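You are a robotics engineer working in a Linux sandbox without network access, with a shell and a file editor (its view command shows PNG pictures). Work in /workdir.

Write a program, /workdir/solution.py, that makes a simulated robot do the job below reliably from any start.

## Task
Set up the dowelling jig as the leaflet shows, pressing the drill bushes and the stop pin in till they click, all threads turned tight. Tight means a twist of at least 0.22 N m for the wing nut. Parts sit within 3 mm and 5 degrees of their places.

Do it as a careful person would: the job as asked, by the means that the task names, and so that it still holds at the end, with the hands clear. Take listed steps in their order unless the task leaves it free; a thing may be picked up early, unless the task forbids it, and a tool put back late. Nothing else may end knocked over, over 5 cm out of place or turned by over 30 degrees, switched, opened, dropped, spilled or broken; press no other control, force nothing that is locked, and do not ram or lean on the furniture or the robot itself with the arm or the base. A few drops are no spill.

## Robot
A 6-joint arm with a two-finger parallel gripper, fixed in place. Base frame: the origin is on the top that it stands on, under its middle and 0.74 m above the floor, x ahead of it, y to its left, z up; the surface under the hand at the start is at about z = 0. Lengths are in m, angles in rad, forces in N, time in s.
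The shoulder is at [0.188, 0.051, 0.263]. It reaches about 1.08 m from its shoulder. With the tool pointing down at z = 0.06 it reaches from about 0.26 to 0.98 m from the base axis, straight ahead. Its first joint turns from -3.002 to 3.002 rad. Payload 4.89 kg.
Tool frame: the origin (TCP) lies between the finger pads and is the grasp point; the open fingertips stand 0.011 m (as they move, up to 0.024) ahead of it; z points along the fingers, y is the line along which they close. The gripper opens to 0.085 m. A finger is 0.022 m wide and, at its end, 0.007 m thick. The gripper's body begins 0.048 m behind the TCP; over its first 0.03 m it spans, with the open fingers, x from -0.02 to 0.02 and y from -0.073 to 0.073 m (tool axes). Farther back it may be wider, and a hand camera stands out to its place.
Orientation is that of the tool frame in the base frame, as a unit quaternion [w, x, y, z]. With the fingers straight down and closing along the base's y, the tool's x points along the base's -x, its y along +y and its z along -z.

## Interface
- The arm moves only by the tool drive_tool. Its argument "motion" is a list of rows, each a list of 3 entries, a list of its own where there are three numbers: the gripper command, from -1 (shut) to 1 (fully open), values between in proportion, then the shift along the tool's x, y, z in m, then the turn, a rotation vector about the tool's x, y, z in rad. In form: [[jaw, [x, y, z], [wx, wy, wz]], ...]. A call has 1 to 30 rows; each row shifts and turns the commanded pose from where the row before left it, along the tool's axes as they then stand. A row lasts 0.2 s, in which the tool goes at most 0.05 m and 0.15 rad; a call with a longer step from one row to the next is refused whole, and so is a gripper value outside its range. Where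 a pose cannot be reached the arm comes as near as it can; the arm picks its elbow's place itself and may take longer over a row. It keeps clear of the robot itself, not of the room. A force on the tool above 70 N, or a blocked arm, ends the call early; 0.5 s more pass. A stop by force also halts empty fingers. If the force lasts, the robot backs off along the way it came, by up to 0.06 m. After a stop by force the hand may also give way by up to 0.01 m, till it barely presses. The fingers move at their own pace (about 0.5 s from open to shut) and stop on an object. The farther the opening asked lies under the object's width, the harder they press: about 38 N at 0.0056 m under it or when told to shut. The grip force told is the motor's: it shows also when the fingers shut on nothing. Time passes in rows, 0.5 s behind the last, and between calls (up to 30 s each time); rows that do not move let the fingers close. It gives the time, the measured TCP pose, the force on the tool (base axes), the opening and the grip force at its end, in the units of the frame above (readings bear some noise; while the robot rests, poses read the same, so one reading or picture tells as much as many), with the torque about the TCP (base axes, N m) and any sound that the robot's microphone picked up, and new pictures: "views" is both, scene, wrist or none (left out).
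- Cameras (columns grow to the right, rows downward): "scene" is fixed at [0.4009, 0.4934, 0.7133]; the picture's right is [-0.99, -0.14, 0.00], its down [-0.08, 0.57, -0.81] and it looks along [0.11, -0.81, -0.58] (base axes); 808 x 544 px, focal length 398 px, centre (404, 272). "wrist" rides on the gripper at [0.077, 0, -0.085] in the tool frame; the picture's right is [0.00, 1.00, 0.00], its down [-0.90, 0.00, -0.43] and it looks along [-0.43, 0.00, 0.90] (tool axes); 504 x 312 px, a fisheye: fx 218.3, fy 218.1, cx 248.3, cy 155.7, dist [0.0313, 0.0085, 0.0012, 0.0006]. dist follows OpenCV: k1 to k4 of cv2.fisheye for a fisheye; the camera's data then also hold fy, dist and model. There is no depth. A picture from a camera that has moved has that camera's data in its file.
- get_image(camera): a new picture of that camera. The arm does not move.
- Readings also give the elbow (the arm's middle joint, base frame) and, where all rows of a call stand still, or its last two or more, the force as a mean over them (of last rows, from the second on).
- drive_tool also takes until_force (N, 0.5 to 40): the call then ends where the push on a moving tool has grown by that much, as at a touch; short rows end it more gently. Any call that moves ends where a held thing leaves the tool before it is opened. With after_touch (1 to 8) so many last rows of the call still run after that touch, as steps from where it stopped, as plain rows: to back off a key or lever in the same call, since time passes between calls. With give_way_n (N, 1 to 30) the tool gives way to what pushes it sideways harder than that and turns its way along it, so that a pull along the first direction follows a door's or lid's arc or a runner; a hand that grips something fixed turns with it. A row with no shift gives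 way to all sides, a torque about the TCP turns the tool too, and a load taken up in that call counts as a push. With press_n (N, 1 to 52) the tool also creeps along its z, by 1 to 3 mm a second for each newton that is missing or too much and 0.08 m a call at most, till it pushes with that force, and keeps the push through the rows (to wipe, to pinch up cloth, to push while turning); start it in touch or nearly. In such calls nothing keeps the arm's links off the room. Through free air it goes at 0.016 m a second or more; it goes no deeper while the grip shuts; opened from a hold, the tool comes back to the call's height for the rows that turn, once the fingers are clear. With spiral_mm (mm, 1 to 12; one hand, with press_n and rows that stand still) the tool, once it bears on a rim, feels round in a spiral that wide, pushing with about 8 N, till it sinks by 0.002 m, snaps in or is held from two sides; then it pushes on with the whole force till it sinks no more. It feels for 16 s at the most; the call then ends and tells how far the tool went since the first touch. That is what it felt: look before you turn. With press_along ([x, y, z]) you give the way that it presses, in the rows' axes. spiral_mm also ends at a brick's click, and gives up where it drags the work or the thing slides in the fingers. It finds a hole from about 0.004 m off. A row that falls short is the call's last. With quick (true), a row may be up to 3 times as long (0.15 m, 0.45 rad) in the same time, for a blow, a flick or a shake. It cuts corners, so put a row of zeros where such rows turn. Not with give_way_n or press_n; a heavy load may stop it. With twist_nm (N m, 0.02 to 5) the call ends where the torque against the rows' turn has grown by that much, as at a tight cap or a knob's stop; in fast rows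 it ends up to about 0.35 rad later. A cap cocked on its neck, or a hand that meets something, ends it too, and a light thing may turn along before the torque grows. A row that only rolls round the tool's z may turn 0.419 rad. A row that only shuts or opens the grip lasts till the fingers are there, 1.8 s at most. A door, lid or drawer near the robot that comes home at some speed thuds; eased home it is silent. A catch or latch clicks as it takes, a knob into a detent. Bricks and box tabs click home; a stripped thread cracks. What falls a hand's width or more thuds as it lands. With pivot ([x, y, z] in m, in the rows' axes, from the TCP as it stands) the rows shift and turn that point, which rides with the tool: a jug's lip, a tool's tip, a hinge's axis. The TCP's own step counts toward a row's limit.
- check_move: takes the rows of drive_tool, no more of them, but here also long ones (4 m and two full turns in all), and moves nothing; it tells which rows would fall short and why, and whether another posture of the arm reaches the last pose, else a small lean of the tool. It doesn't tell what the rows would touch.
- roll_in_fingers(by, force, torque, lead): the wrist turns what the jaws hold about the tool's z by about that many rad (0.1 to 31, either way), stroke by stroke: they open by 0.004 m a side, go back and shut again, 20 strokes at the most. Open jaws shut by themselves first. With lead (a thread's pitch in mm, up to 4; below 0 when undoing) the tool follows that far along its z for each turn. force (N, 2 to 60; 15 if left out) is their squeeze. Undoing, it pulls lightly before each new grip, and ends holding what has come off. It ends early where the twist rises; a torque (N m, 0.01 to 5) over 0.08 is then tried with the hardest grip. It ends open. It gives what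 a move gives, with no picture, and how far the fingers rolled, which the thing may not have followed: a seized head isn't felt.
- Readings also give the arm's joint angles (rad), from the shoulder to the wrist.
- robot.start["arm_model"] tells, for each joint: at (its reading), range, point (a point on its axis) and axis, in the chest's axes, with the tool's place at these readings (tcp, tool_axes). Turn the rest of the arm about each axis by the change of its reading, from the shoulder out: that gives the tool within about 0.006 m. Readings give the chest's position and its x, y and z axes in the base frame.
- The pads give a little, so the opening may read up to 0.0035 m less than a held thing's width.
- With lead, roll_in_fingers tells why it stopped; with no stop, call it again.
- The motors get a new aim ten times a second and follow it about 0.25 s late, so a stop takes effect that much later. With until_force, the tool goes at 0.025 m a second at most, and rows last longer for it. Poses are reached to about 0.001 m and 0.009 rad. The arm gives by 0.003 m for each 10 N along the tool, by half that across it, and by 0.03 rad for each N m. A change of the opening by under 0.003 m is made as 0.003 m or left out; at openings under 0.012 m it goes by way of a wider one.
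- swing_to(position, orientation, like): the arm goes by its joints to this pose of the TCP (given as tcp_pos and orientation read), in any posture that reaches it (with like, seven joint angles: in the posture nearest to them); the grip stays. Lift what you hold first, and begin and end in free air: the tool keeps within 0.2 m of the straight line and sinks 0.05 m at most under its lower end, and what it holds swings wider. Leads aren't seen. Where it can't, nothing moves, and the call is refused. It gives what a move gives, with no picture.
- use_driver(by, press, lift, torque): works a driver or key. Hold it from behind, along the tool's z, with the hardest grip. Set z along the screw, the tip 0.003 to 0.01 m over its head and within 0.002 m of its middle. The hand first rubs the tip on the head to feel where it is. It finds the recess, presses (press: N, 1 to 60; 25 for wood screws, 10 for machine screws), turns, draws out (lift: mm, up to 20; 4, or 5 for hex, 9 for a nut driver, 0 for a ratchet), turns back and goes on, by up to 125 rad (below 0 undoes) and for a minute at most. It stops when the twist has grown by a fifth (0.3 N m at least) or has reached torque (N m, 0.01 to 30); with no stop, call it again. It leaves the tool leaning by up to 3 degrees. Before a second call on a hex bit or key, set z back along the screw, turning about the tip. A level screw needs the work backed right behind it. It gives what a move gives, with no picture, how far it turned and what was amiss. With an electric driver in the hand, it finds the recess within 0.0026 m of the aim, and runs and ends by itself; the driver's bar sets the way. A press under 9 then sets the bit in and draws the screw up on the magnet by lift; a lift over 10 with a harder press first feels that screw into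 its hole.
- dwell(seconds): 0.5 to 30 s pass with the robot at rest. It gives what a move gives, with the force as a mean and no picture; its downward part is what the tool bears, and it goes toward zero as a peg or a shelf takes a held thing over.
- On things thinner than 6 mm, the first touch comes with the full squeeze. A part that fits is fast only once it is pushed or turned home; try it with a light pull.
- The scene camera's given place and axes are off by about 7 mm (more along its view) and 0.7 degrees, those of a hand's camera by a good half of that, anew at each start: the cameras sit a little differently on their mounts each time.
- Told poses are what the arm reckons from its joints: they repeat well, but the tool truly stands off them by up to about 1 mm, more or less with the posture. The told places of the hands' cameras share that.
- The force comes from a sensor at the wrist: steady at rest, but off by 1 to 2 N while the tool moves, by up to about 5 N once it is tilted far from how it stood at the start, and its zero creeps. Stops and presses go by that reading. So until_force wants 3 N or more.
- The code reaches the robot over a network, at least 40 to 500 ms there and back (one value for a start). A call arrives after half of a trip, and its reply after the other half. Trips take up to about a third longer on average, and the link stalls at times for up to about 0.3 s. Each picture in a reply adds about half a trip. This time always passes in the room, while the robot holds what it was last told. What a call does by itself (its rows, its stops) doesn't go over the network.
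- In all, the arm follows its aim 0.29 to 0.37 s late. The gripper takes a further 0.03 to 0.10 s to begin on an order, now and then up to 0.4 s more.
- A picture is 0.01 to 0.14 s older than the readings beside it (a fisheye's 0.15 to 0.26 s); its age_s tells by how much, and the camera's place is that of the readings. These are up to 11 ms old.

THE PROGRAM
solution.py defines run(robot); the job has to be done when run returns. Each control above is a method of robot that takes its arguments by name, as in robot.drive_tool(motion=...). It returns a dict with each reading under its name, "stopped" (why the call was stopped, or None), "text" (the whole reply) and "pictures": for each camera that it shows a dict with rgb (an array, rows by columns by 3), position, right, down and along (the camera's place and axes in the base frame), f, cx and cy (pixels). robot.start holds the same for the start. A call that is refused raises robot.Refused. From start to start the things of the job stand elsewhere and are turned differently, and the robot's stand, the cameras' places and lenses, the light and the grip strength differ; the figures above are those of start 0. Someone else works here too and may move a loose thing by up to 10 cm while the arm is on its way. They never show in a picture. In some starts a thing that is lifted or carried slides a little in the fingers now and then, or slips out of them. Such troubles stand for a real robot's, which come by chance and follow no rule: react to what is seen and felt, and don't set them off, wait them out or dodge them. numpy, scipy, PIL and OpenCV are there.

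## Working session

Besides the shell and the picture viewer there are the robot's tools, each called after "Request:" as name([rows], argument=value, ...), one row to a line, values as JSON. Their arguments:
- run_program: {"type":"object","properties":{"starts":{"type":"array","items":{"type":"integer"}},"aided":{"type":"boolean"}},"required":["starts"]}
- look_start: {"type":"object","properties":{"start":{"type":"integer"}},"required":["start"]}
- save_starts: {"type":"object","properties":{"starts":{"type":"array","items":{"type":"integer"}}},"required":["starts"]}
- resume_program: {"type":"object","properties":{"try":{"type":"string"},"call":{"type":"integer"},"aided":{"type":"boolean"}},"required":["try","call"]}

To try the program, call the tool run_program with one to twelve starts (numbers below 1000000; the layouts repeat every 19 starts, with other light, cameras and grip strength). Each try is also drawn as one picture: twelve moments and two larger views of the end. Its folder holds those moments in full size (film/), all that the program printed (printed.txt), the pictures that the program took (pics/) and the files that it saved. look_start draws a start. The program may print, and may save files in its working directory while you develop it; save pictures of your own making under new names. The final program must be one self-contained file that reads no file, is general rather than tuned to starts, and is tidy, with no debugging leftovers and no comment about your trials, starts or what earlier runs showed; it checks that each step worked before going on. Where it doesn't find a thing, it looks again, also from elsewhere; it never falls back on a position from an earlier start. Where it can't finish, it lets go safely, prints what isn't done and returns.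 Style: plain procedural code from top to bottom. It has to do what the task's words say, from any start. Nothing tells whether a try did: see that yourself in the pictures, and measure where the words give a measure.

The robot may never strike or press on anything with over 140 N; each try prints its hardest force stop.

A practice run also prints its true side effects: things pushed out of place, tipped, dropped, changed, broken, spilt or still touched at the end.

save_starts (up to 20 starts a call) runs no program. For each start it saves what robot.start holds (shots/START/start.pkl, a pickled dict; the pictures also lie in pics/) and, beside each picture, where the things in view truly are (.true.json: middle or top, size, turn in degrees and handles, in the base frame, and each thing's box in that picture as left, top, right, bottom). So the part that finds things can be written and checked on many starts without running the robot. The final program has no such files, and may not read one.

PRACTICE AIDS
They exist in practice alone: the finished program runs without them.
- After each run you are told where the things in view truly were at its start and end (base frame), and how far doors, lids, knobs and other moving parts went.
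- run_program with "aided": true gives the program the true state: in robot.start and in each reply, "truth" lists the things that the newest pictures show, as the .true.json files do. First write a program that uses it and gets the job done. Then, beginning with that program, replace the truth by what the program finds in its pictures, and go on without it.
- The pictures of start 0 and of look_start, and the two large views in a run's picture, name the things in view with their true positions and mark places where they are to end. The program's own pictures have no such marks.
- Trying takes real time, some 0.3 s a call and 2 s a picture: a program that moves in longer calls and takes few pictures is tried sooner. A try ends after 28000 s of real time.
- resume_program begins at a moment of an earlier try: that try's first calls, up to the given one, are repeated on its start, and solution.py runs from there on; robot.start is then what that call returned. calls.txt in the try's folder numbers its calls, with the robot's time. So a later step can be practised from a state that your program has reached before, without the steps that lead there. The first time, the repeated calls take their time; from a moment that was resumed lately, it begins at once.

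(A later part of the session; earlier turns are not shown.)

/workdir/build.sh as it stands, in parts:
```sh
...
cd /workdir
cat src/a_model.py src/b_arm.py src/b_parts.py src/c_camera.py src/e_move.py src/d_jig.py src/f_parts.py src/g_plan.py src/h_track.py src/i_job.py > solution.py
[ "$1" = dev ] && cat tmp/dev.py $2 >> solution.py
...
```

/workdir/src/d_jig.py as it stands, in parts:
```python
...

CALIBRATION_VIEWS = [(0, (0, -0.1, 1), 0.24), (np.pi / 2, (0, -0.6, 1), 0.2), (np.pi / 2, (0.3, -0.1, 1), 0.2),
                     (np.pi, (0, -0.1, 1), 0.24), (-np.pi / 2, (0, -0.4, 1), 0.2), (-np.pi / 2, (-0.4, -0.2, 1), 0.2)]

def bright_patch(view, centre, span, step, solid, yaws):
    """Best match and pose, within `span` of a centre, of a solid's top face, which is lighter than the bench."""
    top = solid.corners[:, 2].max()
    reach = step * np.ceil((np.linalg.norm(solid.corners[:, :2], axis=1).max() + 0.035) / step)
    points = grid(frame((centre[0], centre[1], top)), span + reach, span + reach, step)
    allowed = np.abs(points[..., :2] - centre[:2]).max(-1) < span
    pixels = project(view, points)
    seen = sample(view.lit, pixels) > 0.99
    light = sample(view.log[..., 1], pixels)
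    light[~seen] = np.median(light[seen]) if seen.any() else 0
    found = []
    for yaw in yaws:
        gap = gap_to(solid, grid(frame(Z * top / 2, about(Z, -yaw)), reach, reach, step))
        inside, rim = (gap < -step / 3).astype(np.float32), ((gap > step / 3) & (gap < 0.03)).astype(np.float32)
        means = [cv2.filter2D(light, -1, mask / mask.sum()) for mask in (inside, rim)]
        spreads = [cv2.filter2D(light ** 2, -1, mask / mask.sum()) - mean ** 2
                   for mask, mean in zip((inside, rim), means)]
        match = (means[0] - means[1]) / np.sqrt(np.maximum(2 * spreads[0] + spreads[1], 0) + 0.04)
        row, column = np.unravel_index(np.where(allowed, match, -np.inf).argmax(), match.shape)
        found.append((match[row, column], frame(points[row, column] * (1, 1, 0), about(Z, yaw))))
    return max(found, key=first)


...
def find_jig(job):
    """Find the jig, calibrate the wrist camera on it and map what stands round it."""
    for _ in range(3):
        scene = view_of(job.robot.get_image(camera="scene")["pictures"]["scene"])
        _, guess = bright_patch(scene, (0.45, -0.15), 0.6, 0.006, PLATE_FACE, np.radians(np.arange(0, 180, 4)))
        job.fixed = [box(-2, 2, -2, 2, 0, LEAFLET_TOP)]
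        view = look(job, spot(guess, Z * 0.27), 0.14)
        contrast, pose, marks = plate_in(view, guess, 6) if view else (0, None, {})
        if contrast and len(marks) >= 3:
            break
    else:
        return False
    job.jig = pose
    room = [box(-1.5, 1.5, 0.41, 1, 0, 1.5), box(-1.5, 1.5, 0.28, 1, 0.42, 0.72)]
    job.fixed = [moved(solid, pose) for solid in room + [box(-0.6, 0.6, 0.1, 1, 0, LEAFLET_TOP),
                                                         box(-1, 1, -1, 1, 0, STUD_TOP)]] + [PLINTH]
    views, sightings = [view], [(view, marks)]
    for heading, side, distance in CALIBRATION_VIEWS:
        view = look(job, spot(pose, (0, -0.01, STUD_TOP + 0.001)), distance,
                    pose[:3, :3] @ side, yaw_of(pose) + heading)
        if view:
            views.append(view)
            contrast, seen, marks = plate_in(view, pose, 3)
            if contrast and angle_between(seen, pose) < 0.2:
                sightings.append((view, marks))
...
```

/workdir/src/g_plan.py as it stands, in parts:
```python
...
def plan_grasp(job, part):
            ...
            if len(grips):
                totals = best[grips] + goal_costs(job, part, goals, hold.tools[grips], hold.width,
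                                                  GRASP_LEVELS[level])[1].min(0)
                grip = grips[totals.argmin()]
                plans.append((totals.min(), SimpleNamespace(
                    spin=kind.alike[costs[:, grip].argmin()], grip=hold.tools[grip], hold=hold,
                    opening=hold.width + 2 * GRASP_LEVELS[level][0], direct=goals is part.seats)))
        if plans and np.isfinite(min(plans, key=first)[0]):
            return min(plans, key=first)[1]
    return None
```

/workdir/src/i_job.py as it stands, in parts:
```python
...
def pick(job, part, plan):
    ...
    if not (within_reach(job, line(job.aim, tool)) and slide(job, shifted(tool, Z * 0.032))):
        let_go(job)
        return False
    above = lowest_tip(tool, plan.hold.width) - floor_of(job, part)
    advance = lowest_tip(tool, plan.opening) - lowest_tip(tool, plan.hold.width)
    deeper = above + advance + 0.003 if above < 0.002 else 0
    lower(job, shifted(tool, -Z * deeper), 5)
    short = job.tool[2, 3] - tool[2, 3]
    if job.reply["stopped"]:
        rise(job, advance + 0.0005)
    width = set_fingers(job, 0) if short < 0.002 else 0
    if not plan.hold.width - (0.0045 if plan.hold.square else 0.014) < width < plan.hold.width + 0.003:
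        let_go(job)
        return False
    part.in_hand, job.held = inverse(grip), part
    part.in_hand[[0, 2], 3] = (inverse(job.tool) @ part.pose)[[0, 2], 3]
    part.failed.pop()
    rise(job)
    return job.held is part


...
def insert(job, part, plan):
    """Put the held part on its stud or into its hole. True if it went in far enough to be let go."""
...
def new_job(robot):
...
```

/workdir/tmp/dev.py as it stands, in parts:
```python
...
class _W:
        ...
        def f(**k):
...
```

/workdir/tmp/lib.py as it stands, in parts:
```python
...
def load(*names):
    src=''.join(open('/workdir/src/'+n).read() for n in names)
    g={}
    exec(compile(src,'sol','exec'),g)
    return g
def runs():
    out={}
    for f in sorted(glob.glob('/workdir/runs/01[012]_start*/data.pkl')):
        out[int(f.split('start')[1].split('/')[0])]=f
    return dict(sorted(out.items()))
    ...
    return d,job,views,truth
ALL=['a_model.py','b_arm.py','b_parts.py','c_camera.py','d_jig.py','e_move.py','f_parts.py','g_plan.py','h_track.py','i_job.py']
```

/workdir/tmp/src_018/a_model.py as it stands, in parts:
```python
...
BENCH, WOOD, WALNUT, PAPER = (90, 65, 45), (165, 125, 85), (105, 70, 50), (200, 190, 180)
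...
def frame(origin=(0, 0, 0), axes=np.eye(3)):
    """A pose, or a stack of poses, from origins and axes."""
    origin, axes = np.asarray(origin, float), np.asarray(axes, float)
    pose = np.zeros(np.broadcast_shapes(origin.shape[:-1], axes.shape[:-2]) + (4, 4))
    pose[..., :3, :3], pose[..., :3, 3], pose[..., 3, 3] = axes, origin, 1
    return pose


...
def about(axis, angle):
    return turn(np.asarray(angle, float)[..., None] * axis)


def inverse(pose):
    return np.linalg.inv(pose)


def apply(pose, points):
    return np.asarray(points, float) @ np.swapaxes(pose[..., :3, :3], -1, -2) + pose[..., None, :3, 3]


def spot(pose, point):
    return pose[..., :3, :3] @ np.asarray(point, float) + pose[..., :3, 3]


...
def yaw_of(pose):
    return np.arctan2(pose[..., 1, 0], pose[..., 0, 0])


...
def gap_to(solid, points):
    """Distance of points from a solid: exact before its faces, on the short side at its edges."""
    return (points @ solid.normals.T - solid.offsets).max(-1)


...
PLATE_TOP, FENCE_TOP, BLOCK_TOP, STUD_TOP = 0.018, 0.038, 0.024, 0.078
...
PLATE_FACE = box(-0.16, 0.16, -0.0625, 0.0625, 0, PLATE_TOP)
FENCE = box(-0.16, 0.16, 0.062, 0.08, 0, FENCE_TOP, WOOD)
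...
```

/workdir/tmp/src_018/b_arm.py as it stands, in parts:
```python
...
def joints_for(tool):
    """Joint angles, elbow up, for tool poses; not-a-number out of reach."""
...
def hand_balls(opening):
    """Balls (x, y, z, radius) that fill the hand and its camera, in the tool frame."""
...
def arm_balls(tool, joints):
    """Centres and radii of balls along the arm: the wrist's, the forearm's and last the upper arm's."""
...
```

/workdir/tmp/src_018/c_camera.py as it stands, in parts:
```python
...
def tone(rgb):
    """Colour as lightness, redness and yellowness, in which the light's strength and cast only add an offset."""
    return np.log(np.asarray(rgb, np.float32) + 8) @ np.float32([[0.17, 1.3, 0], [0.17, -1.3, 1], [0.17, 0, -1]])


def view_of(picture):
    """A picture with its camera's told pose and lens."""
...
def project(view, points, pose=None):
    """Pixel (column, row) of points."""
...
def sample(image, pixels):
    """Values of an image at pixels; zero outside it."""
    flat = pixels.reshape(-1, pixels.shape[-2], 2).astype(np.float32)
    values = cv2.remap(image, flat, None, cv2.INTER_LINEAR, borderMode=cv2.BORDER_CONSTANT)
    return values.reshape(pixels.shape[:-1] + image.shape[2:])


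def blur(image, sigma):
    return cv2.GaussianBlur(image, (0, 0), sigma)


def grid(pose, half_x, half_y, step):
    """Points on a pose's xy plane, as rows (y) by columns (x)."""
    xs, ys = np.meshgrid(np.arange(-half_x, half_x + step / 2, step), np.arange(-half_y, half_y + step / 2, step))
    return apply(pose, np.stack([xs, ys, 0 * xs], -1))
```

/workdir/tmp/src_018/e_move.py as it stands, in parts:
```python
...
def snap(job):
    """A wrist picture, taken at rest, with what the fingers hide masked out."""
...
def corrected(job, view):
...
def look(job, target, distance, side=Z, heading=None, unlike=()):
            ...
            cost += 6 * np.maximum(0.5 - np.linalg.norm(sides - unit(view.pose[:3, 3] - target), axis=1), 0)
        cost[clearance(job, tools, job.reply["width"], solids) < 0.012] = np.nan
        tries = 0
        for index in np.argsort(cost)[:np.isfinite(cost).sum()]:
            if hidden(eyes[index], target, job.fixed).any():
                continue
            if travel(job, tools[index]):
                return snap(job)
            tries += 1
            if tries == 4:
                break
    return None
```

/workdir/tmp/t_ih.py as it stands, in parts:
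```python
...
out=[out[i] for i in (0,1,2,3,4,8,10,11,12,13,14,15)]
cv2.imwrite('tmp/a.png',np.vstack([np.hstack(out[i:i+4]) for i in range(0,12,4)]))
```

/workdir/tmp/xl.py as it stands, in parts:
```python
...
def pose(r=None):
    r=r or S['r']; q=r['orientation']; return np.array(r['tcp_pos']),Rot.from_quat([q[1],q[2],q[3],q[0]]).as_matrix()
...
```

```bash
cd /workdir && cat > tmp/t_j2.py <<'E'
import sys,os; sys.path.insert(0,'tmp')
from lib import *
g=load(*ALL); globals().update(g)
np.set_printoptions(precision=0,suppress=True,linewidth=200)
def maps(view, centre, span, step, solid, yaws, mask, pen):
    top = solid.corners[:, 2].max()
    reach = step * np.ceil((np.linalg.norm(solid.corners[:, :2], axis=1).max() + 0.035) / step)
    points = grid(frame((centre[0], centre[1], top)), span + reach, span + reach, step)
    pixels = project(view, points)
    seen = np.float32(sample(view.lit, pixels) > 0.99)
    log = sample(view.log, pixels)
    layers = np.dstack([log[..., 1], log[..., 1] ** 2, log[..., 1] - log[..., 2], 1 + 0 * seen]) * seen[..., None]
    out = []
    for yaw in yaws:
        gap = gap_to(solid, grid(frame(Z * top / 2, about(Z, -yaw)), reach, reach, step))
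        sums = [cv2.filter2D(layers, -1, np.float32(zone / zone.sum())) for zone in (gap < -step / 3, (gap > step / 3) & (gap < 0.03))]
        inside, rim = (s / np.maximum(s[..., 3:], 0.05) for s in sums)
        spread = 2 * (inside[..., 1] - inside[..., 0] ** 2) + rim[..., 1] - rim[..., 0] ** 2
        lighter = inside[..., 0] - rim[..., 0] - pen * np.maximum(rim[..., 2] - inside[..., 2] - 0.06, 0)
        share = np.minimum(sums[0][..., 3], sums[1][..., 3])
        out.append(lighter / np.sqrt(np.maximum(spread, 0) + 0.04) * np.clip(1.4*share-.2,0,1))
    return np.array(out), points
S=sorted(int(s) for s in os.listdir('shots'))
yaws=np.radians(np.arange(0,180,4))
for s in [int(a) for a in sys.argv[1:]] or S:
    jig=pickle.load(open(runs()[s%19],'rb'))['jig']
    d=pickle.load(open(f'shots/{s}/start.pkl','rb')); job=new_job(SimpleNamespace(start=d))
    v=view_of(d['pictures']['scene']); w=view_of(d['pictures']['wrist']); w.tool=job.tool; w.opening=.085; corrected(job,w)
    c,r=arm_balls(job.tool,joints_for(job.tool)); hb=hand_balls(.085)
    for p,rad in zip(np.vstack([c,apply(job.tool,hb[:,:3])]),np.r_[r,hb[:,3]]):
        depth=(p-v.pose[:3,3])@v.pose[:3,2]
        if depth>.05: cv2.circle(v.lit,np.int32(project(v,p)).tolist(),int((rad+.01)*v.focal[0]/depth),0,-1)
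    txt=[]
    ms,P=maps(v,(.45,-.15),.6,.006,PLATE_FACE,yaws,1,4); mw,P=maps(w,(.45,-.15),.6,.006,PLATE_FACE,yaws,1,4)
    near=np.linalg.norm(P[...,:2]-jig[:2,3],axis=-1); ok=np.abs(P[...,:2]-(.45,-.15)).max(-1)<.6
    for m in (ms,mw,np.maximum(ms,0)+np.maximum(mw,0),ms+mw):
        b=m.max(0); f=np.where((near>.12)&ok,b,-9); i=np.unravel_index(f.argmax(),f.shape)
        txt.append('%.2f/%.2f'%(b[near<.045].max(),f.max()))
    print(s,s%19,*txt,spot(inverse(jig),P[i])[:2]*1000,flush=True)
E
timeout 570 python3 tmp/t_j2.py > tmp/j2.txt; sort -k2,2n tmp/j2.txt | awk '{split($3,a,"/"); split($6,b,"/"); if (a[1]-a[2]<0.6 || b[1]-b[2]<0.7) print}' ; wc -l tmp/j2.txt
```

```text
0 0 0.95/0.68 0.64/0.60 1.51/0.93 1.51/0.93 [165. -22.]
209 0 1.16/0.67 0.79/0.65 1.43/1.02 1.43/1.02 [171. -10.]
1 1 0.78/0.83 1.10/0.78 1.72/1.20 1.72/1.20 [163. -19.]
115 1 1.16/0.58 1.26/0.55 2.30/1.07 2.30/1.07 [120. -11.]
210 1 0.77/0.67 1.15/0.51 1.75/1.04 1.75/1.04 [158. -15.]
117 3 1.05/0.69 1.05/0.66 1.92/1.22 1.92/1.22 [164. -18.]
212 3 0.83/0.79 1.40/0.61 2.08/1.05 2.08/1.05 [160. -14.]
3 3 0.92/0.71 1.14/0.44 1.67/0.76 1.67/0.76 [-111.  -58.]
118 4 1.13/0.70 1.49/0.66 2.42/1.16 2.42/1.16 [165.  -9.]
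213 4 0.77/0.84 1.58/0.67 2.05/1.13 2.05/1.13 [ 261. -129.]
214 5 1.19/0.66 1.29/0.66 2.28/1.00 2.28/1.00 [-122.   20.]
5 5 0.97/0.94 1.39/0.61 2.11/1.18 2.11/1.18 [256.  69.]
120 6 1.14/0.58 0.84/0.62 1.83/0.83 1.83/0.83 [156. -10.]
215 6 0.93/0.75 0.00/0.61 0.93/0.75 0.93/0.75 [168. -28.]
25 6 1.02/0.56 1.25/0.87 2.23/1.18 2.23/1.18 [150. -16.]
44 6 0.92/0.66 0.16/0.56 0.92/0.66 0.92/0.66 [180. -22.]
6 6 1.04/0.68 0.05/0.61 1.04/0.68 1.04/0.68 [ -6. 236.]
102 7 0.97/0.67 1.53/0.62 2.23/1.10 2.23/1.10 [-138.  246.]
121 7 0.96/0.75 0.75/0.71 1.58/1.39 1.58/1.39 [-114.  258.]
140 7 0.99/0.72 1.51/0.63 2.35/1.04 2.35/1.04 [156. -12.]
159 7 0.88/0.61 1.24/0.61 1.91/1.00 1.91/1.00 [-138.  264.]
178 7 0.76/0.66 1.01/0.56 1.64/1.15 1.64/1.15 [162. -24.]
197 7 0.90/0.68 1.32/0.58 2.09/0.93 2.09/0.93 [156. -12.]
216 7 0.76/0.78 0.51/0.64 1.08/1.06 1.08/1.06 [-132.  252.]
235 7 0.91/0.73 1.07/0.64 1.77/1.05 1.77/1.05 [-30. 264.]
26 7 0.76/0.71 0.73/0.68 1.28/0.93 1.28/0.93 [-126.  258.]
45 7 1.03/0.78 1.55/0.60 2.24/1.04 2.24/1.04 [-126.  240.]
64 7 1.02/0.74 1.56/0.69 2.36/1.29 2.36/1.29 [-144.  258.]
7 7 0.95/0.83 0.87/0.76 1.58/1.34 1.58/1.34 [-126.  246.]
83 7 0.98/0.68 0.63/0.61 1.43/1.09 1.43/1.09 [-150.  258.]
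122 8 0.88/0.70 1.37/0.59 1.64/0.90 1.64/0.90 [-92. 214.]
217 8 0.79/0.61 1.24/0.59 1.80/0.84 1.80/0.84 [128.  -6.]
27 8 0.87/0.61 1.38/0.62 1.92/1.06 1.92/1.06 [-220.  299.]
46 8 0.98/0.60 0.35/0.61 1.10/0.84 1.10/0.84 [166. -11.]
8 8 0.92/0.72 1.02/0.80 1.70/1.02 1.70/1.02 [158. -11.]
123 9 1.22/0.69 1.72/0.64 2.43/0.97 2.43/0.97 [149. -26.]
218 9 0.87/0.70 1.01/0.60 1.75/1.03 1.75/1.03 [143. -20.]
9 9 0.84/0.66 0.93/0.59 1.73/1.24 1.73/1.24 [149. -20.]
10 10 1.07/0.64 0.79/0.64 1.67/1.01 1.67/1.01 [-83. 221.]
124 10 1.03/0.82 1.63/0.68 2.57/1.17 2.57/1.17 [126. -14.]
219 10 1.26/0.82 1.11/0.62 2.25/1.00 2.25/1.00 [  1. 208.]
11 11 1.17/0.72 1.42/0.61 2.51/1.25 2.51/1.25 [144.  -8.]
125 11 1.25/0.76 1.34/0.60 2.40/1.10 2.40/1.10 [120. -14.]
12 12 0.95/0.55 1.52/0.64 2.09/1.01 2.09/1.01 [-124.  214.]
126 12 1.03/0.61 0.91/0.74 1.73/1.25 1.73/1.25 [146. -25.]
221 12 0.89/0.73 1.35/0.68 2.14/1.13 2.14/1.13 [-141.  214.]
31 12 1.07/0.69 1.44/0.72 2.29/0.97 2.29/0.97 [167. -12.]
127 13 0.79/0.81 0.43/0.63 1.12/1.05 1.12/1.05 [-82. -92.]
13 13 1.23/0.75 1.34/0.68 2.20/1.03 2.20/1.03 [355. -21.]
222 13 1.08/0.70 1.31/0.67 2.07/1.34 2.07/1.34 [ 67. 260.]
32 13 1.06/0.71 1.02/0.58 2.08/1.04 2.08/1.04 [164. -16.]
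128 14 0.97/0.67 1.09/0.51 1.93/1.00 1.93/1.00 [ 18. 342.]
14 14 1.07/0.80 1.28/0.74 2.30/1.10 2.30/1.10 [-60. 228.]
223 14 1.12/0.76 1.58/0.61 1.97/1.12 1.97/1.12 [168. -24.]
129 15 0.89/0.80 0.89/0.71 1.62/1.24 1.62/1.24 [ 24. 262.]
15 15 0.95/0.80 1.34/0.78 2.02/1.36 2.02/1.36 [ 12. 286.]
224 15 1.12/0.58 1.14/0.64 1.87/1.04 1.87/1.04 [120.  -2.]
130 16 1.28/0.73 1.19/0.63 2.21/0.87 2.21/0.87 [ 96. -74.]
16 16 1.03/0.73 1.41/0.72 1.98/1.23 1.98/1.23 [-30. 244.]
225 16 1.01/0.66 1.47/0.60 1.96/1.14 1.96/1.14 [-54. 250.]
226 17 1.40/0.94 0.07/0.39 1.40/0.94 1.40/0.94 [ 642. -204.]
36 17 1.19/0.67 0.08/0.35 1.19/0.67 1.19/0.67 [ 183. -475.]
55 17 1.12/0.68 1.25/0.59 2.21/1.05 2.21/1.05 [163. -12.]
132 18 0.93/0.78 0.88/0.66 1.64/1.03 1.64/1.03 [ 219. -337.]
18 18 1.24/0.85 1.55/0.69 2.80/1.30 2.80/1.30 [154.  -7.]
77 tmp/j2.txt
```

```bash
cd /workdir && cat > tmp/t_j3.py <<'E'
import sys,os; sys.path.insert(0,'tmp')
from lib import *
g=load(*ALL); globals().update(g)
rows=[]
for s in [26,216,127,213,1,215]:
    jig=pickle.load(open(runs()[s%19],'rb'))['jig']
    d=pickle.load(open(f'shots/{s}/start.pkl','rb')); o=[]
    for c in ('scene','wrist'):
        v=view_of(d['pictures'][c]); im=sample(np.asarray(d['pictures'][c]['rgb']),project(v,grid(jig@frame((0,.05,.018)),.5,.4,.0032)))[::-1,:,::-1].copy(); cv2.putText(im,str(s),(5,20),0,.6,(0,255,0),1); o.append(im)
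    rows.append(np.hstack(o))
cv2.imwrite('tmp/a.png',np.vstack([np.hstack(rows[i:i+2]) for i in (0,2,4)]))
E
python3 tmp/t_j3.py
```

```text
(no output)
```

View /workdir/tmp/a.png

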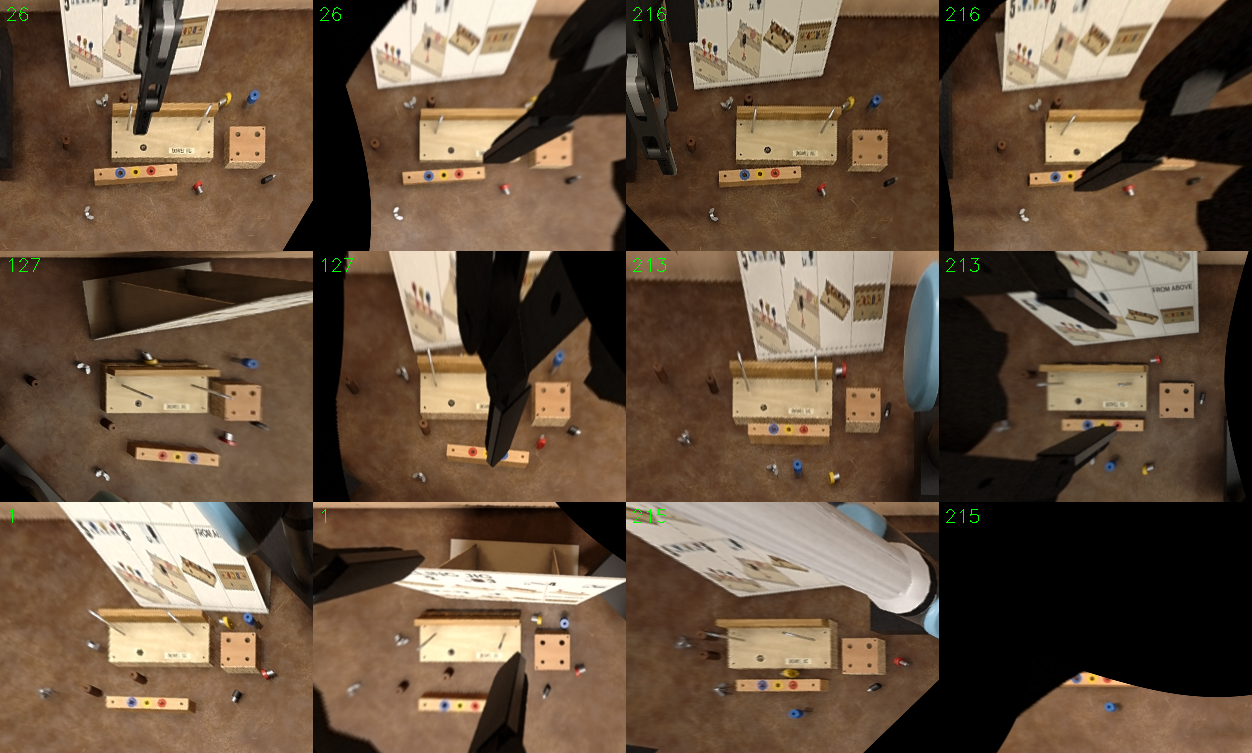

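```bash
cd /workdir && python3 - <<'E'
s=open('tmp/t_j2.py').read()
a=s.index("    layers ="); b=s.index("    out = []")
s=s[:a]+"    light = log @ np.float32([-pen, 2 * pen + mask, -pen])\n    layers = np.dstack([light, light ** 2, 1 + 0 * seen]) * seen[..., None]\n"+s[b:]
s=s.replace("s[..., 3:]","s[..., 2:]").replace(" - pen * np.maximum(rim[..., 2] - inside[..., 2] - 0.06, 0)","").replace("sums[0][..., 3], sums[1][..., 3]","sums[0][..., 2], sums[1][..., 2]")
s=s.replace("log = sample(view.log, pixels)","log = sample(blur(view.log,1.5), pixels)").replace("yaws,1,4","yaws,W,4").replace("S=sorted","W=float(os.environ['W'])\nS=sorted")
s=s.replace("for m in (ms,mw,np.maximum(ms,0)+np.maximum(mw,0),ms+mw)","for m in (ms,mw,ms+mw)")
open('tmp/t_j2.py','w').write(s)
E
for W in 0 0.3; do echo W $W; W=$W python3 tmp/t_j2.py 26 216 127 213 1 215 7 121 44 46 129 0 & wait; done
```

```text
W 0
26 7 0.43/0.69 0.66/0.44 0.91/0.69 [-474. -192.]
216 7 0.65/0.69 0.50/0.52 1.02/1.18 [  0. 306.]
127 13 0.66/0.80 0.38/0.49 0.83/0.81 [-104.  -62.]
213 4 0.94/0.73 1.10/0.49 1.88/1.13 [267.  21.]
1 1 0.62/0.58 1.11/1.09 1.58/1.24 [184. 265.]
215 6 0.73/0.53 0.01/0.33 0.73/0.53 [174. -10.]
7 7 0.64/0.73 0.85/0.50 1.46/1.05 [ -6. 288.]
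121 7 0.80/0.62 0.73/0.57 1.49/1.15 [  0. 282.]
44 6 0.69/0.52 0.15/0.33 0.69/0.52 [198. -10.]
46 8 0.80/0.98 0.25/0.51 0.88/0.98 [-165. -876.]
129 15 0.70/0.62 0.52/0.48 1.18/1.01 [-12. 286.]
0 0 0.77/0.61 0.66/0.47 1.17/0.88 [267.   1.]
W 0.3
26 7 0.59/0.79 0.83/0.58 1.18/0.88 [-132.  252.]
216 7 0.85/0.72 0.61/0.58 1.33/1.25 [ -6. 288.]
127 13 0.79/0.85 0.43/0.72 1.00/0.99 [-108.   61.]
213 4 1.04/0.83 1.38/0.86 2.23/1.39 [171. 243.]
1 1 0.80/0.75 1.40/0.92 1.93/1.14 [205. 227.]
215 6 0.93/0.67 0.01/0.31 0.93/0.67 [-54. 224.]
7 7 0.86/0.75 0.96/0.69 1.73/1.30 [-144.  246.]
121 7 0.99/0.77 0.85/0.73 1.76/1.49 [-144.  252.]
44 6 0.91/0.62 0.16/0.36 0.91/0.62 [192. -10.]
46 8 1.01/0.96 0.28/0.65 1.05/0.98 [-101.   70.]
129 15 0.81/0.73 0.67/0.67 1.43/1.29 [ 18. 262.]
0 0 1.02/0.68 0.77/0.63 1.37/1.28 [148. 236.]
```

```bash
cd /workdir && cat > tmp/t_j3.py <<'E'
import sys,os; sys.path.insert(0,'tmp')
from lib import *
g=load(*ALL); globals().update(g)
np.set_printoptions(precision=2,suppress=True,linewidth=200)
S=sorted(int(s) for s in os.listdir('shots')); R={}
D={L:pickle.load(open(runs()[L],'rb')) for L in range(19)}
D={L:(d['jig'],d['leaflet']) for L,d in D.items()}
for s in S:
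    jig,leaf=D[s%19]
    d=pickle.load(open(f'shots/{s}/start.pkl','rb')); v=view_of(d['pictures']['scene'])
    def med(P,q=None):
        t=sample(v.tone,project(v,P.reshape(-1,3))); 
        if q: t=t[t[:,0]>=np.percentile(t[:,0],q)]
        return np.median(t,0)
    b=med(grid(jig@frame((0,-.15,0)),.4,.05,.01))
    R.setdefault('bench',[]).append(b)
    R.setdefault('plate',[]).append(med(grid(jig@frame((0,0,.018)),.14,.04,.005))-b)
    R.setdefault('block',[]).append(med(grid(jig@frame((.26,-.0285,.024)),.04,.04,.005))-b)
    if spot(inverse(jig),v.pose[:3,3])[1]<0:
        u,w=np.meshgrid(np.linspace(-.19,.19,30),np.linspace(.1,.9,20))
        R.setdefault('leaf',[]).append(med(apply(leaf,np.c_[u.ravel(),w.ravel()*.134,w.ravel()*.265]),30)-b)
for k,v in R.items(): print(k,'\n',np.percentile(v,[0,5,50,95,100],axis=0).T)
E
python3 tmp/t_j3.py
```

```text
bench 
 [[2.13 2.17 2.27 2.4  2.46]
 [0.18 0.28 0.36 0.45 0.49]
 [0.19 0.22 0.3  0.39 0.42]]
plate 
 [[ 0.29  0.33  0.39  0.45  0.46]
 [-0.28 -0.26 -0.2  -0.16 -0.13]
 [-0.12 -0.1  -0.06 -0.02  0.02]]
block 
 [[ 0.07  0.19  0.26  0.32  0.33]
 [-0.08 -0.05 -0.01  0.03  0.07]
 [-0.01  0.    0.03  0.07  0.13]]
leaf 
 [[ 0.3   0.36  0.43  0.51  0.54]
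 [-0.38 -0.37 -0.3  -0.27 -0.25]
 [-0.3  -0.28 -0.24 -0.19 -0.18]]
```

```bash
cd /workdir && cat > tmp/t_j2.py <<'E'
import sys,os; sys.path.insert(0,'tmp')
from lib import *
g=load(*ALL); globals().update(g)
np.set_printoptions(precision=0,suppress=True,linewidth=200)
step=.008; yaws=np.radians(np.arange(0,180,4))
P=grid(frame((.45,-.15,PLATE_TOP)),.8,.8,step)
def like(view):
    tones=sample(view.tone,project(view,P))
    bench=np.median(tones[np.linalg.norm(tones-tone(BENCH),axis=-1)<.25],0)
    return np.float32(np.exp(-np.sum(((blur(tones,.7)-bench-(.39,-.2,-.06))/(.17,.1,.09))**2,-1)))
def maps(im):
    out=[]
    for yaw in yaws:
        gap = gap_to(PLATE_FACE, grid(frame(Z * .009, about(Z, -yaw)), .208, .208, step))
        a,b=gap<0,(gap>0)&(gap<.03)
        out.append(cv2.filter2D(im,-1,a/a.sum()-b/b.sum()))
    return np.array(out)
S=sorted(int(s) for s in os.listdir('shots'))
JJ={L:pickle.load(open(runs()[L],'rb'))['jig'] for L in range(19)}
for s in [int(a) for a in sys.argv[1:]] or S:
    jig=JJ[s%19]
    d=pickle.load(open(f'shots/{s}/start.pkl','rb'))
    a,b=(like(view_of(d['pictures'][c])) for c in ('scene','wrist')); txt=[]
    near=np.linalg.norm(P[...,:2]-jig[:2,3],axis=-1)
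    for im in (a,b,(a+b)/2):
        m=maps(im); k=np.unravel_index(m.argmax(),m.shape)
        b=m.max(0); f=np.where((near>.17),b,-9); i=np.unravel_index(f.argmax(),f.shape)
        txt.append('%.2f/%.2f/%d/%d'%(b[near<.045].max(),f.max(),near[k[1:]]*1000,abs((np.degrees(yaws[k[0]]-yaw_of(jig))+90)%180-90)))
    print(s,s%19,*txt,spot(inverse(jig),P[i])[:2]*1000,flush=True)
E
timeout 570 python3 tmp/t_j2.py > tmp/j2.txt 2>&1; awk '{split($3,a,"/"); split($5,b,"/"); if (a[1]<1.8*a[2] || b[1]<2*b[2] || b[3]>25 || b[4]>4) print}' tmp/j2.txt; wc -l tmp/j2.txt; head -5 tmp/j2.txt
```

```text
8 8 0.19/0.22/856/12 0.10/0.20/649/8 0.13/0.15/891/44 [ 49. 890.]
44 6 0.80/0.34/29/1 0.12/0.12/95/10 0.43/0.17/29/2 [170. -16.]
126 12 0.59/0.32/16/0 0.06/0.27/284/88 0.27/0.21/16/0 [-513.  485.]
128 14 0.45/0.34/20/0 0.50/0.27/6/0 0.40/0.22/3/3 [118. 570.]
130 16 0.54/0.39/29/3 0.72/0.25/10/0 0.51/0.19/13/0 [350. 590.]
213 4 0.52/0.33/25/0 0.81/0.29/4/0 0.56/0.19/4/0 [-173.   -1.]
235 7 0.32/0.24/6/0 0.70/0.25/6/0 0.51/0.19/6/0 [170. -22.]
77 tmp/j2.txt
0 0 0.62/0.24/4/0 0.15/0.16/672/4 0.37/0.18/4/0 [171. -12.]
1 1 0.60/0.24/0/0 0.47/0.19/0/0 0.54/0.22/0/0 [170. -12.]
2 2 0.84/0.30/3/0 0.78/0.31/8/0 0.77/0.29/8/0 [-172.   -7.]
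3 3 0.77/0.30/26/1 0.79/0.28/6/1 0.58/0.22/9/2 [171. -22.]
4 4 0.64/0.31/4/0 0.67/0.25/9/0 0.64/0.23/9/0 [-173.   -9.]
```

```bash
cd /workdir && cat > tmp/t_j3.py <<'E'
import sys,os; sys.path.insert(0,'tmp')
from lib import *
g=load(*ALL); globals().update(g)
np.set_printoptions(precision=2,suppress=True,linewidth=200)
P=grid(frame((.45,-.15,PLATE_TOP)),.8,.8,.008); ims=[]
for s in (8,126,128,235):
    jig=pickle.load(open(runs()[s%19],'rb'))['jig']
    d=pickle.load(open(f'shots/{s}/start.pkl','rb'))
    for c in ('scene','wrist'):
        v=view_of(d['pictures'][c]); tones=sample(v.tone,project(v,P))
        ok=np.linalg.norm(tones-tone(BENCH),axis=-1)<.25
        med=lambda Q: np.median(sample(v.tone,project(v,Q.reshape(-1,3))),0)
        print(s,c,np.median(tones[ok],0),med(grid(jig@frame((0,-.15,0)),.4,.05,.01)),med(grid(jig@frame((0,0,.018)),.14,.04,.005)))
        im=sample(np.asarray(d['pictures'][c]['rgb']),project(v,P))[::-1,:,::-1].copy(); ims.append(cv2.resize(im,None,fx=1.5,fy=1.5))
cv2.imwrite('tmp/a.png',np.vstack([np.hstack(ims[:4]),np.hstack(ims[4:])]))
E
python3 tmp/t_j3.py
```

```text
8 scene [2.3  0.38 0.34] [2.46 0.31 0.26] [2.79 0.05 0.21]
8 wrist [2.31 0.38 0.33] [2.48 0.3  0.24] [2.81 0.   0.17]
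126 scene [2.25 0.38 0.31] [2.3  0.35 0.29] [2.71 0.14 0.22]
126 wrist [2.28 0.44 0.33] [2.45 0.37 0.26] [2.8  0.01 0.18]
128 scene [2.16 0.49 0.39] [2.17 0.49 0.4 ] [2.6  0.21 0.3 ]
128 wrist [2.19 0.47 0.36] [2.24 0.37 0.33] [2.64 0.2  0.29]
235 scene [2.21 0.23 0.31] [2.29 0.18 0.27] [ 2.68 -0.03  0.19]
235 wrist [2.3  0.39 0.33] [2.3  0.36 0.29] [2.67 0.22 0.27]
```

View /workdir/tmp/a.png

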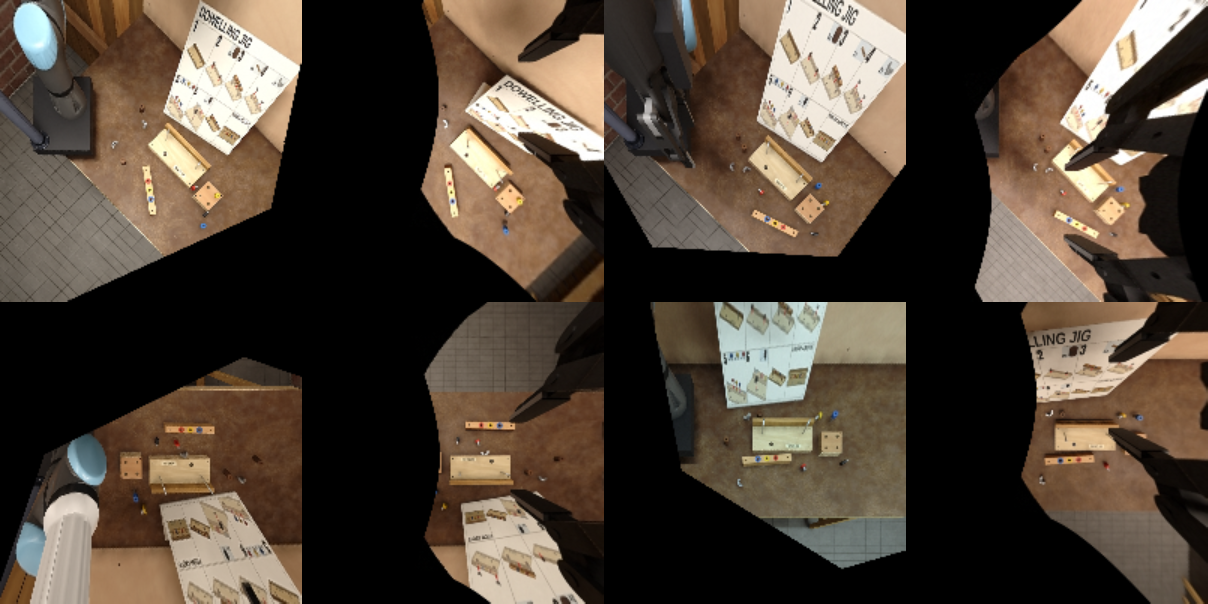

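```bash
cd /workdir && python3 - <<'E'
s=open('tmp/t_j2.py').read()
a=s.index("    bench=np.median"); b=s.index("def maps")
s=s[:a]+'''    bench=tone(BENCH)
    for sigma in (40,10):
        w=np.exp(-np.sum(((tones-bench)/(.2,.12,.1))**2,-1,keepdims=True))+1e-6
        bench=blur(tones*w,sigma)/blur(w,sigma)[...,None]
    return np.float32(np.exp(-np.sum(((blur(tones,.7)-bench-(.39,-.21,-.06))/(.17,.12,.09))**2,-1)))
'''+s[b:]
s=s.replace("m=maps(im);","m=maps(im)*(np.linalg.norm(P,axis=-1)<.9);")
open('tmp/t_j2.py','w').write(s)
E
timeout 570 python3 tmp/t_j2.py > tmp/j2.txt 2>&1; awk '{split($3,a,"/"); split($5,b,"/"); if (a[1]<2*a[2] || b[1]<2*b[2] || b[3]>25 || b[4]>4 || a[1]<.5) print}' tmp/j2.txt; wc -l tmp/j2.txt
```

```text
44 6 0.69/0.31/29/1 0.12/0.12/95/10 0.37/0.15/29/2 [170. -16.]
50 12 0.77/0.48/12/0 0.65/0.34/6/0 0.65/0.39/8/0 [-547.  474.]
126 12 0.69/0.41/18/0 0.14/0.37/673/3 0.40/0.36/16/0 [-513.  473.]
130 16 0.69/0.49/22/3 0.79/0.29/10/0 0.60/0.25/9/0 [270. 486.]
222 13 0.73/0.40/16/0 0.41/0.32/1/0 0.55/0.35/9/0 [-412.  483.]
235 7 0.44/0.21/6/0 0.69/0.25/6/0 0.57/0.19/6/0 [-174.    2.]
77 tmp/j2.txt
```

```bash
cd /workdir && python3 - <<'E'
def sub(f,a,b):
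    s=open('src/'+f).read(); assert s.count(a)==1,(f,a,s.count(a)); open('src/'+f,'w').write(s.replace(a,b))
sub('d_jig.py','''def bright_patch(''','''def likeness(tones, due, spread):
    return np.exp(-np.sum(((tones - due) / spread) ** 2, -1))


def rough_plate(views):
    """The plate's pose, but for a half turn: the patch of its pale wood that has bare bench all round it."""
    step = 0.008
    points = grid(frame((0, 0, PLATE_TOP)), 1.1, 1.1, step)
    layers = 0
    for view in views:
        tones, bench = sample(view.tone, project(view, points)), tone(BENCH)
        for sigma in (40, 10):
            bare = likeness(tones, bench, (0.2, 0.12, 0.1))
            bench = blur(tones * (bare[..., None] + 1e-6), sigma) / blur(bare + 1e-6, sigma)[..., None]
        layers = layers + np.dstack([likeness(blur(tones, 0.7), bench + PALE_WOOD, (0.17, 0.12, 0.09)), bare])
    found = []
    for yaw in np.radians(np.arange(0, 180, 4)):
        gap = gap_to(PLATE_FACE, grid(frame(Z * PLATE_TOP / 2, about(Z, -yaw)), 32 * step, 32 * step, step))
        inside, rim, around = (cv2.filter2D(layers, -1, zone / zone.sum())
                               for zone in (gap < 0, (gap > 0) & (gap < 0.03), (gap > 0) & (gap < 0.08)))
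        match = (inside - rim)[..., 0] * around[..., 1] * (np.linalg.norm(points, axis=-1) < 0.9)
        found.append((match.max(), frame(points.reshape(-1, 3)[match.argmax()] * (1, 1, 0), about(Z, yaw))))
    return max(found, key=first)[1]


def bright_patch(''')
sub('d_jig.py','''CALIBRATION_VIEWS =''','''PALE_WOOD = (0.39, -0.21, -0.06)
CALIBRATION_VIEWS =''')
sub('d_jig.py','''        _, guess = bright_patch(scene, (0.45, -0.15), 0.6, 0.006, PLATE_FACE, np.radians(np.arange(0, 180, 4)))
''','''        guess = rough_plate([scene, snap(job)])
''')
sub('d_jig.py','''    views, sightings = [view], [(view, marks)]''','''    views, sightings = [view], [(view, marks)]''')
sub('e_move.py','''            tries += 1
            if tries == 4:
                break
''','''            if job.reply["stopped"]:
                return None
            tries += 1
            if tries == 4:
                break
''')
E
cat > tmp/t_j2.py <<'E'
import sys,os; sys.path.insert(0,'tmp')
from lib import *
g=load(*ALL); globals().update(g)
src=open('src/d_jig.py').read(); src=src[src.index('def rough_plate'):src.index('def bright_patch')].replace("        found.append(","        M.append(match)\n        found.append(").replace("key=first)[1]","key=first)[1], points")
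M=[]; exec(src)
S=sorted(int(s) for s in os.listdir('shots'))
JJ={L:pickle.load(open(runs()[L],'rb'))['jig'] for L in range(19)}
for s in [int(a) for a in sys.argv[1:]] or S:
    jig=JJ[s%19]; M.clear(); t=time.time()
    d=pickle.load(open(f'shots/{s}/start.pkl','rb'))
    pose,P=rough_plate([view_of(d['pictures'][c]) for c in ('scene','wrist')])
    near=np.linalg.norm(P[...,:2]-jig[:2,3],axis=-1); b=np.max(M,0); f=np.where((near>.22),b,-9); i=np.unravel_index(f.argmax(),f.shape)
    print(s,s%19,'%.1f %.2f %d %d'%(b.max()/f.max(),b.max(),np.linalg.norm((pose-jig)[:2,3])*1000,abs((np.degrees(yaw_of(pose)-yaw_of(jig))+90)%180-90)),(spot(inverse(jig),P[i])[:2]*1000).round(),round(time.time()-t,1),flush=True)
E
timeout 570 python3 tmp/t_j2.py > tmp/j2.txt 2>&1; sort -k3,3n tmp/j2.txt | head -6; sort -k5,5nr tmp/j2.txt | head -3;  sort -k6,6nr tmp/j2.txt | head -3; wc -l tmp/j2.txt
```

```text
226 17 2.6 0.55 12 0 [-220.  -35.] 0.9
8 8 2.7 0.54 5 0 [224.   5.] 0.9
45 7 2.8 1.03 12 0 [220.  -4.] 0.9
222 13 2.9 0.79 11 3 [220. -13.] 0.9
214 5 3.2 1.10 7 0 [-222.    4.] 0.9
64 7 3.2 0.95 6 0 [220.   4.] 0.9
44 6 3.6 0.48 26 2 [220. -26.] 0.9
215 6 3.8 0.33 21 2 [-220.  -17.] 0.9
225 16 4.7 1.20 20 0 [-228.   -4.] 0.9
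129 15 5.3 1.13 10 4 [-220.  -18.] 0.9
26 7 5.0 0.76 6 4 [220.  12.] 0.9
7 7 5.0 0.87 5 4 [220.   4.] 0.9
77 tmp/j2.txt
```

```bash
cd /workdir; cat > tmp/t_touch.py <<'E'
import sys,os; sys.path.insert(0,'tmp')
from lib import *
g=load(*ALL); globals().update(g)
np.set_printoptions(precision=1,suppress=True,linewidth=200)
for r,call,z,w in (('021_start24',469,34.3,.038),('021_start24',492,34.3,.038),('021_start28',221,37.1,.052),('021_start28',243,37.3,.052),('021_start28',286,58.3,.047),('021_start28',334,53.3,.0452)):
    d=pickle.load(open(f'runs/{r}/job.pkl','rb')); J=inverse(d['jig'])
    f=[f for f in sorted(glob.glob(f'runs/{r}/pics/*_wrist.json')) if int(f.split('/')[-1][:3])<call][-1]
    p=json.load(open(f)); p['rgb']=np.zeros((4,4,3)); T=J@view_of(p).told@inverse(d['told']); T[2,3]=z/1000
    hb=hand_balls(w); c=apply(T,hb[:,:3]); gp=gap_to(FENCE,c)-hb[:,3]
    print(r,call,f[-14:],'tcp',T[:3,3]*1000,'y',T[:3,1]*100,'z',T[:3,2]*100)
    for i in np.argsort(gp)[:3]: print('   gap %.1f'%(gp[i]*1000),'ball',hb[i]*1000,'at',c[i]*1000)
    print('   tips',c[[0,1,4,5]].ravel()*1000,'|',c[[26,27,30,31]].ravel()*1000)
E
python3 tmp/t_touch.py; ls runs/021_start28/film runs/021_start28/pics | head -30 | tr '\n' ' '
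```

```text
021_start24 469 465_wrist.json tcp [  74.5 -152.7   34.3] y [-41.2  71.5 -56.5] z [  8.3 -58.8 -80.5]
   gap 87.1 ball [   0.    0. -170.   46.] at [ 60.4 -52.7 171.1]
   gap 91.3 ball [   0.    0. -135.   44.] at [ 63.3 -73.3 142.9]
   gap 101.3 ball [ -34.    0. -125.   27.] at [ 95.  -66.3 128.6]
   tips [  78.6 -148.2    3.5   75.7 -143.1   -0.5   58.6 -156.5    7.5   55.7 -151.5    3.5] | [  94.2 -175.3   24.9   97.1 -180.3   28.9   74.3 -183.6   29.    77.2 -188.6   32.9]
021_start24 492 485_wrist.json tcp [-43.9   8.2  34.3] y [-96.5 -26.2   0. ] z [-18.5  68.2 -70.7]
   gap 24.2 ball [-11.  -26.   22.5   0. ] at [-25.   37.8  26.2]
   gap 26.0 ball [-11.  -19.   22.5   0. ] at [-31.8  36.   26.2]
   gap 26.3 ball [ -7.5 -22.7  18.5   3.8] at [-26.8  31.9  26.5]
   tips [-68.5  26.1  26.2 -75.2  24.2  26.2 -64.4  11.   10.6 -71.1   9.2  10.6] | [-31.8  36.   26.2 -25.   37.8  26.2 -27.7  21.   10.6 -21.   22.8  10.6]
021_start28 221 216_wrist.json tcp [-28.4 132.3  37.1] y [-45.7  86.9 -18.9] z [ 20.4 -10.5 -97.3]
   gap 13.8 ball [  7.  -34.  -13.8   7. ] at [-21.7 100.8  56.1]
   gap 16.1 ball [ 11.  -33.   20.2   0. ] at [-18.7  96.1  22.3]
   gap 17.3 ball [  7.5 -29.7  16.2   3.8] at [-18.  101.1  26. ]
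   tips [-26.6 158.   13.9 -29.8 164.1  12.6 -45.7 147.4  11.1 -48.9 153.5   9.8] | [ -2.9 112.9  23.8   0.3 106.8  25.1 -21.9 102.2  20.9 -18.7  96.1  22.3]
021_start28 243 238_wrist.json tcp [-51.   90.3  37.3] y [ 86.6 -49.9  -0.2] z [ -9.2 -15.6 -98.3]
   gap -10.8 ball [ 0.  29.7 16.2  3.8] at [-26.8  73.   21.3]
   gap -9.7 ball [ 0.  29.7  9.2  3.8] at [-26.1  74.1  28.2]
   gap -9.5 ball [-7.5 29.7  9.2  3.8] at [-29.8  67.7  29.5]
   tips [-35.7  64.8  19.4 -29.7  61.3  19.4 -24.9  83.6  15.4 -18.9  80.1  15.4] | [-80.8  90.8  19.5 -86.9  94.3  19.5 -70.  109.5  15.5 -76.1 113.   15.5]
021_start28 286 273_wrist.json tcp [-56.6 110.9  58.3] y [91.7 39.9  0.6] z [  5.7 -11.7 -99.2]
   gap 6.3 ball [-11.  -30.5  21.1   0. ] at [-79.   86.3  38.7]
   gap 7.5 ball [ -7.5 -27.2  17.1   3.8] at [-77.6  91.3  42.2]
   gap 8.3 ball [ -7.5 -27.2  10.1   3.8] at [-78.   92.1  49.1]
   tips [-29.5 107.9  39.  -23.1 110.7  39.  -38.2 127.9  36.1 -31.8 130.7  36.2] | [-72.6  89.1  38.7 -79.   86.3  38.7 -81.3 109.1  35.8 -87.7 106.3  35.8]
021_start28 334 332_wrist.json tcp [-59.3  75.6  53.3] y [83.2 51.8 19.9] z [ 23.8  -0.8 -97.1]
   gap -10.0 ball [  7.5 -26.3  17.4   3.8] at [-80.8  68.2  30.2]
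   gap -7.5 ball [ 11.  -29.6  21.4   0. ] at [-84.4  69.5  25.2]
   gap -6.9 ball [ 11.  -22.6  21.4   0. ] at [-78.6  73.1  26.6]
   tips [-29.9  77.7  38.5 -24.1  81.3  39.9 -41.   96.5  35.6 -35.2 100.2  37. ] | [-67.5  54.3  29.4 -73.4  50.7  28.  -78.6  73.1  26.6 -84.4  69.5  25.2]
runs/021_start28/film: 00_0s.png 01_20s.png 02_43s.png 03_67s.png 04_117s.png 05_149s.png 06_196s.png 07_246s.png 08_306s.png 09_382s.png 10_481s.png 11_587s.png  runs/021_start28/pics: 000_scene.json 000_scene.png 000_wrist.json 000_wrist.png 001_scene.json 001_scene.png 006_wrist.json 006_wrist.png 014_wrist.json 014_wrist.png 020_wrist.json 020_wrist.png 026_wrist.json 026_wrist.png 032_wrist.json 
```

```bash
cd /workdir && awk '$1>=460 && $1<=470' runs/021_start24/calls.txt | tr '\n' ';'; echo; ls runs/021_start24/pics/*wrist.json | sed 's/.*\///; s/_.*//' | tr '\n' ' ' | cut -c1-600; echo; grep get_image runs/021_start24/calls.txt | awk '{print $1}' | tr '\n' ' ' | cut -c1-600; cat runs/021_start24/pics/465_wrist.json | tr -d ' \n' | cut -c1-600
```

```text
460 862.3 s get_image;461 864.4 s check_move;462 867.5 s drive_tool;463 868.5 s swing_to;464 869.6 s drive_tool;465 869.9 s get_image;466 871.7 s drive_tool;467 872.0 s check_move;468 873.0 s drive_tool;469 877.3 s drive_tool;470 878.4 s drive_tool;
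000 007 014 020 026 032 038 044 050 056 062 068 074 080 086 092 098 104 112 124 133 141 146 152 164 172 177 183 189 203 211 216 222 227 241 348 353 358 374 460 465 472 485 505 510 515 527 533 539 551 556 562 575 585 590 596 613 618 623 628 635 640 645 656 666 672 677 690 701 707 713 718 723 728 733 738 744 749 754 759 764 769 774 779 784 799 804 809 822 842 847 852 865 875 880 886 898 

1 6 12 17 22 27 32 37 42 47 52 57 62 67 72 77 82 87 93 104 111 118 123 128 139 146 151 156 161 174 181 186 191 196 209 306 311 316 331 412 417 423 436 455 460 465 477 482 488 500 505 510 523 533 538 543 560 565 570 575 581 586 591 602 612 617 622 635 645 651 657 662 667 672 677 682 687 692 697 702 707 712 717 722 727 741 746 751 764 783 788 793 806 816 821 826 838 
{"position":[0.5522,-0.1464,0.1572],"right":[0.4136,-0.7147,-0.5641],"down":[-0.7828,-0.5956,0.1806],"along":[-0.4651,0.3669,-0.8057],"f":218.3,"cx":248.3,"cy":155.7,"fy":218.1,"dist":[0.0313,0.0085,0.0012,0.0006],"model":"fisheye","age_s":0.174}
```

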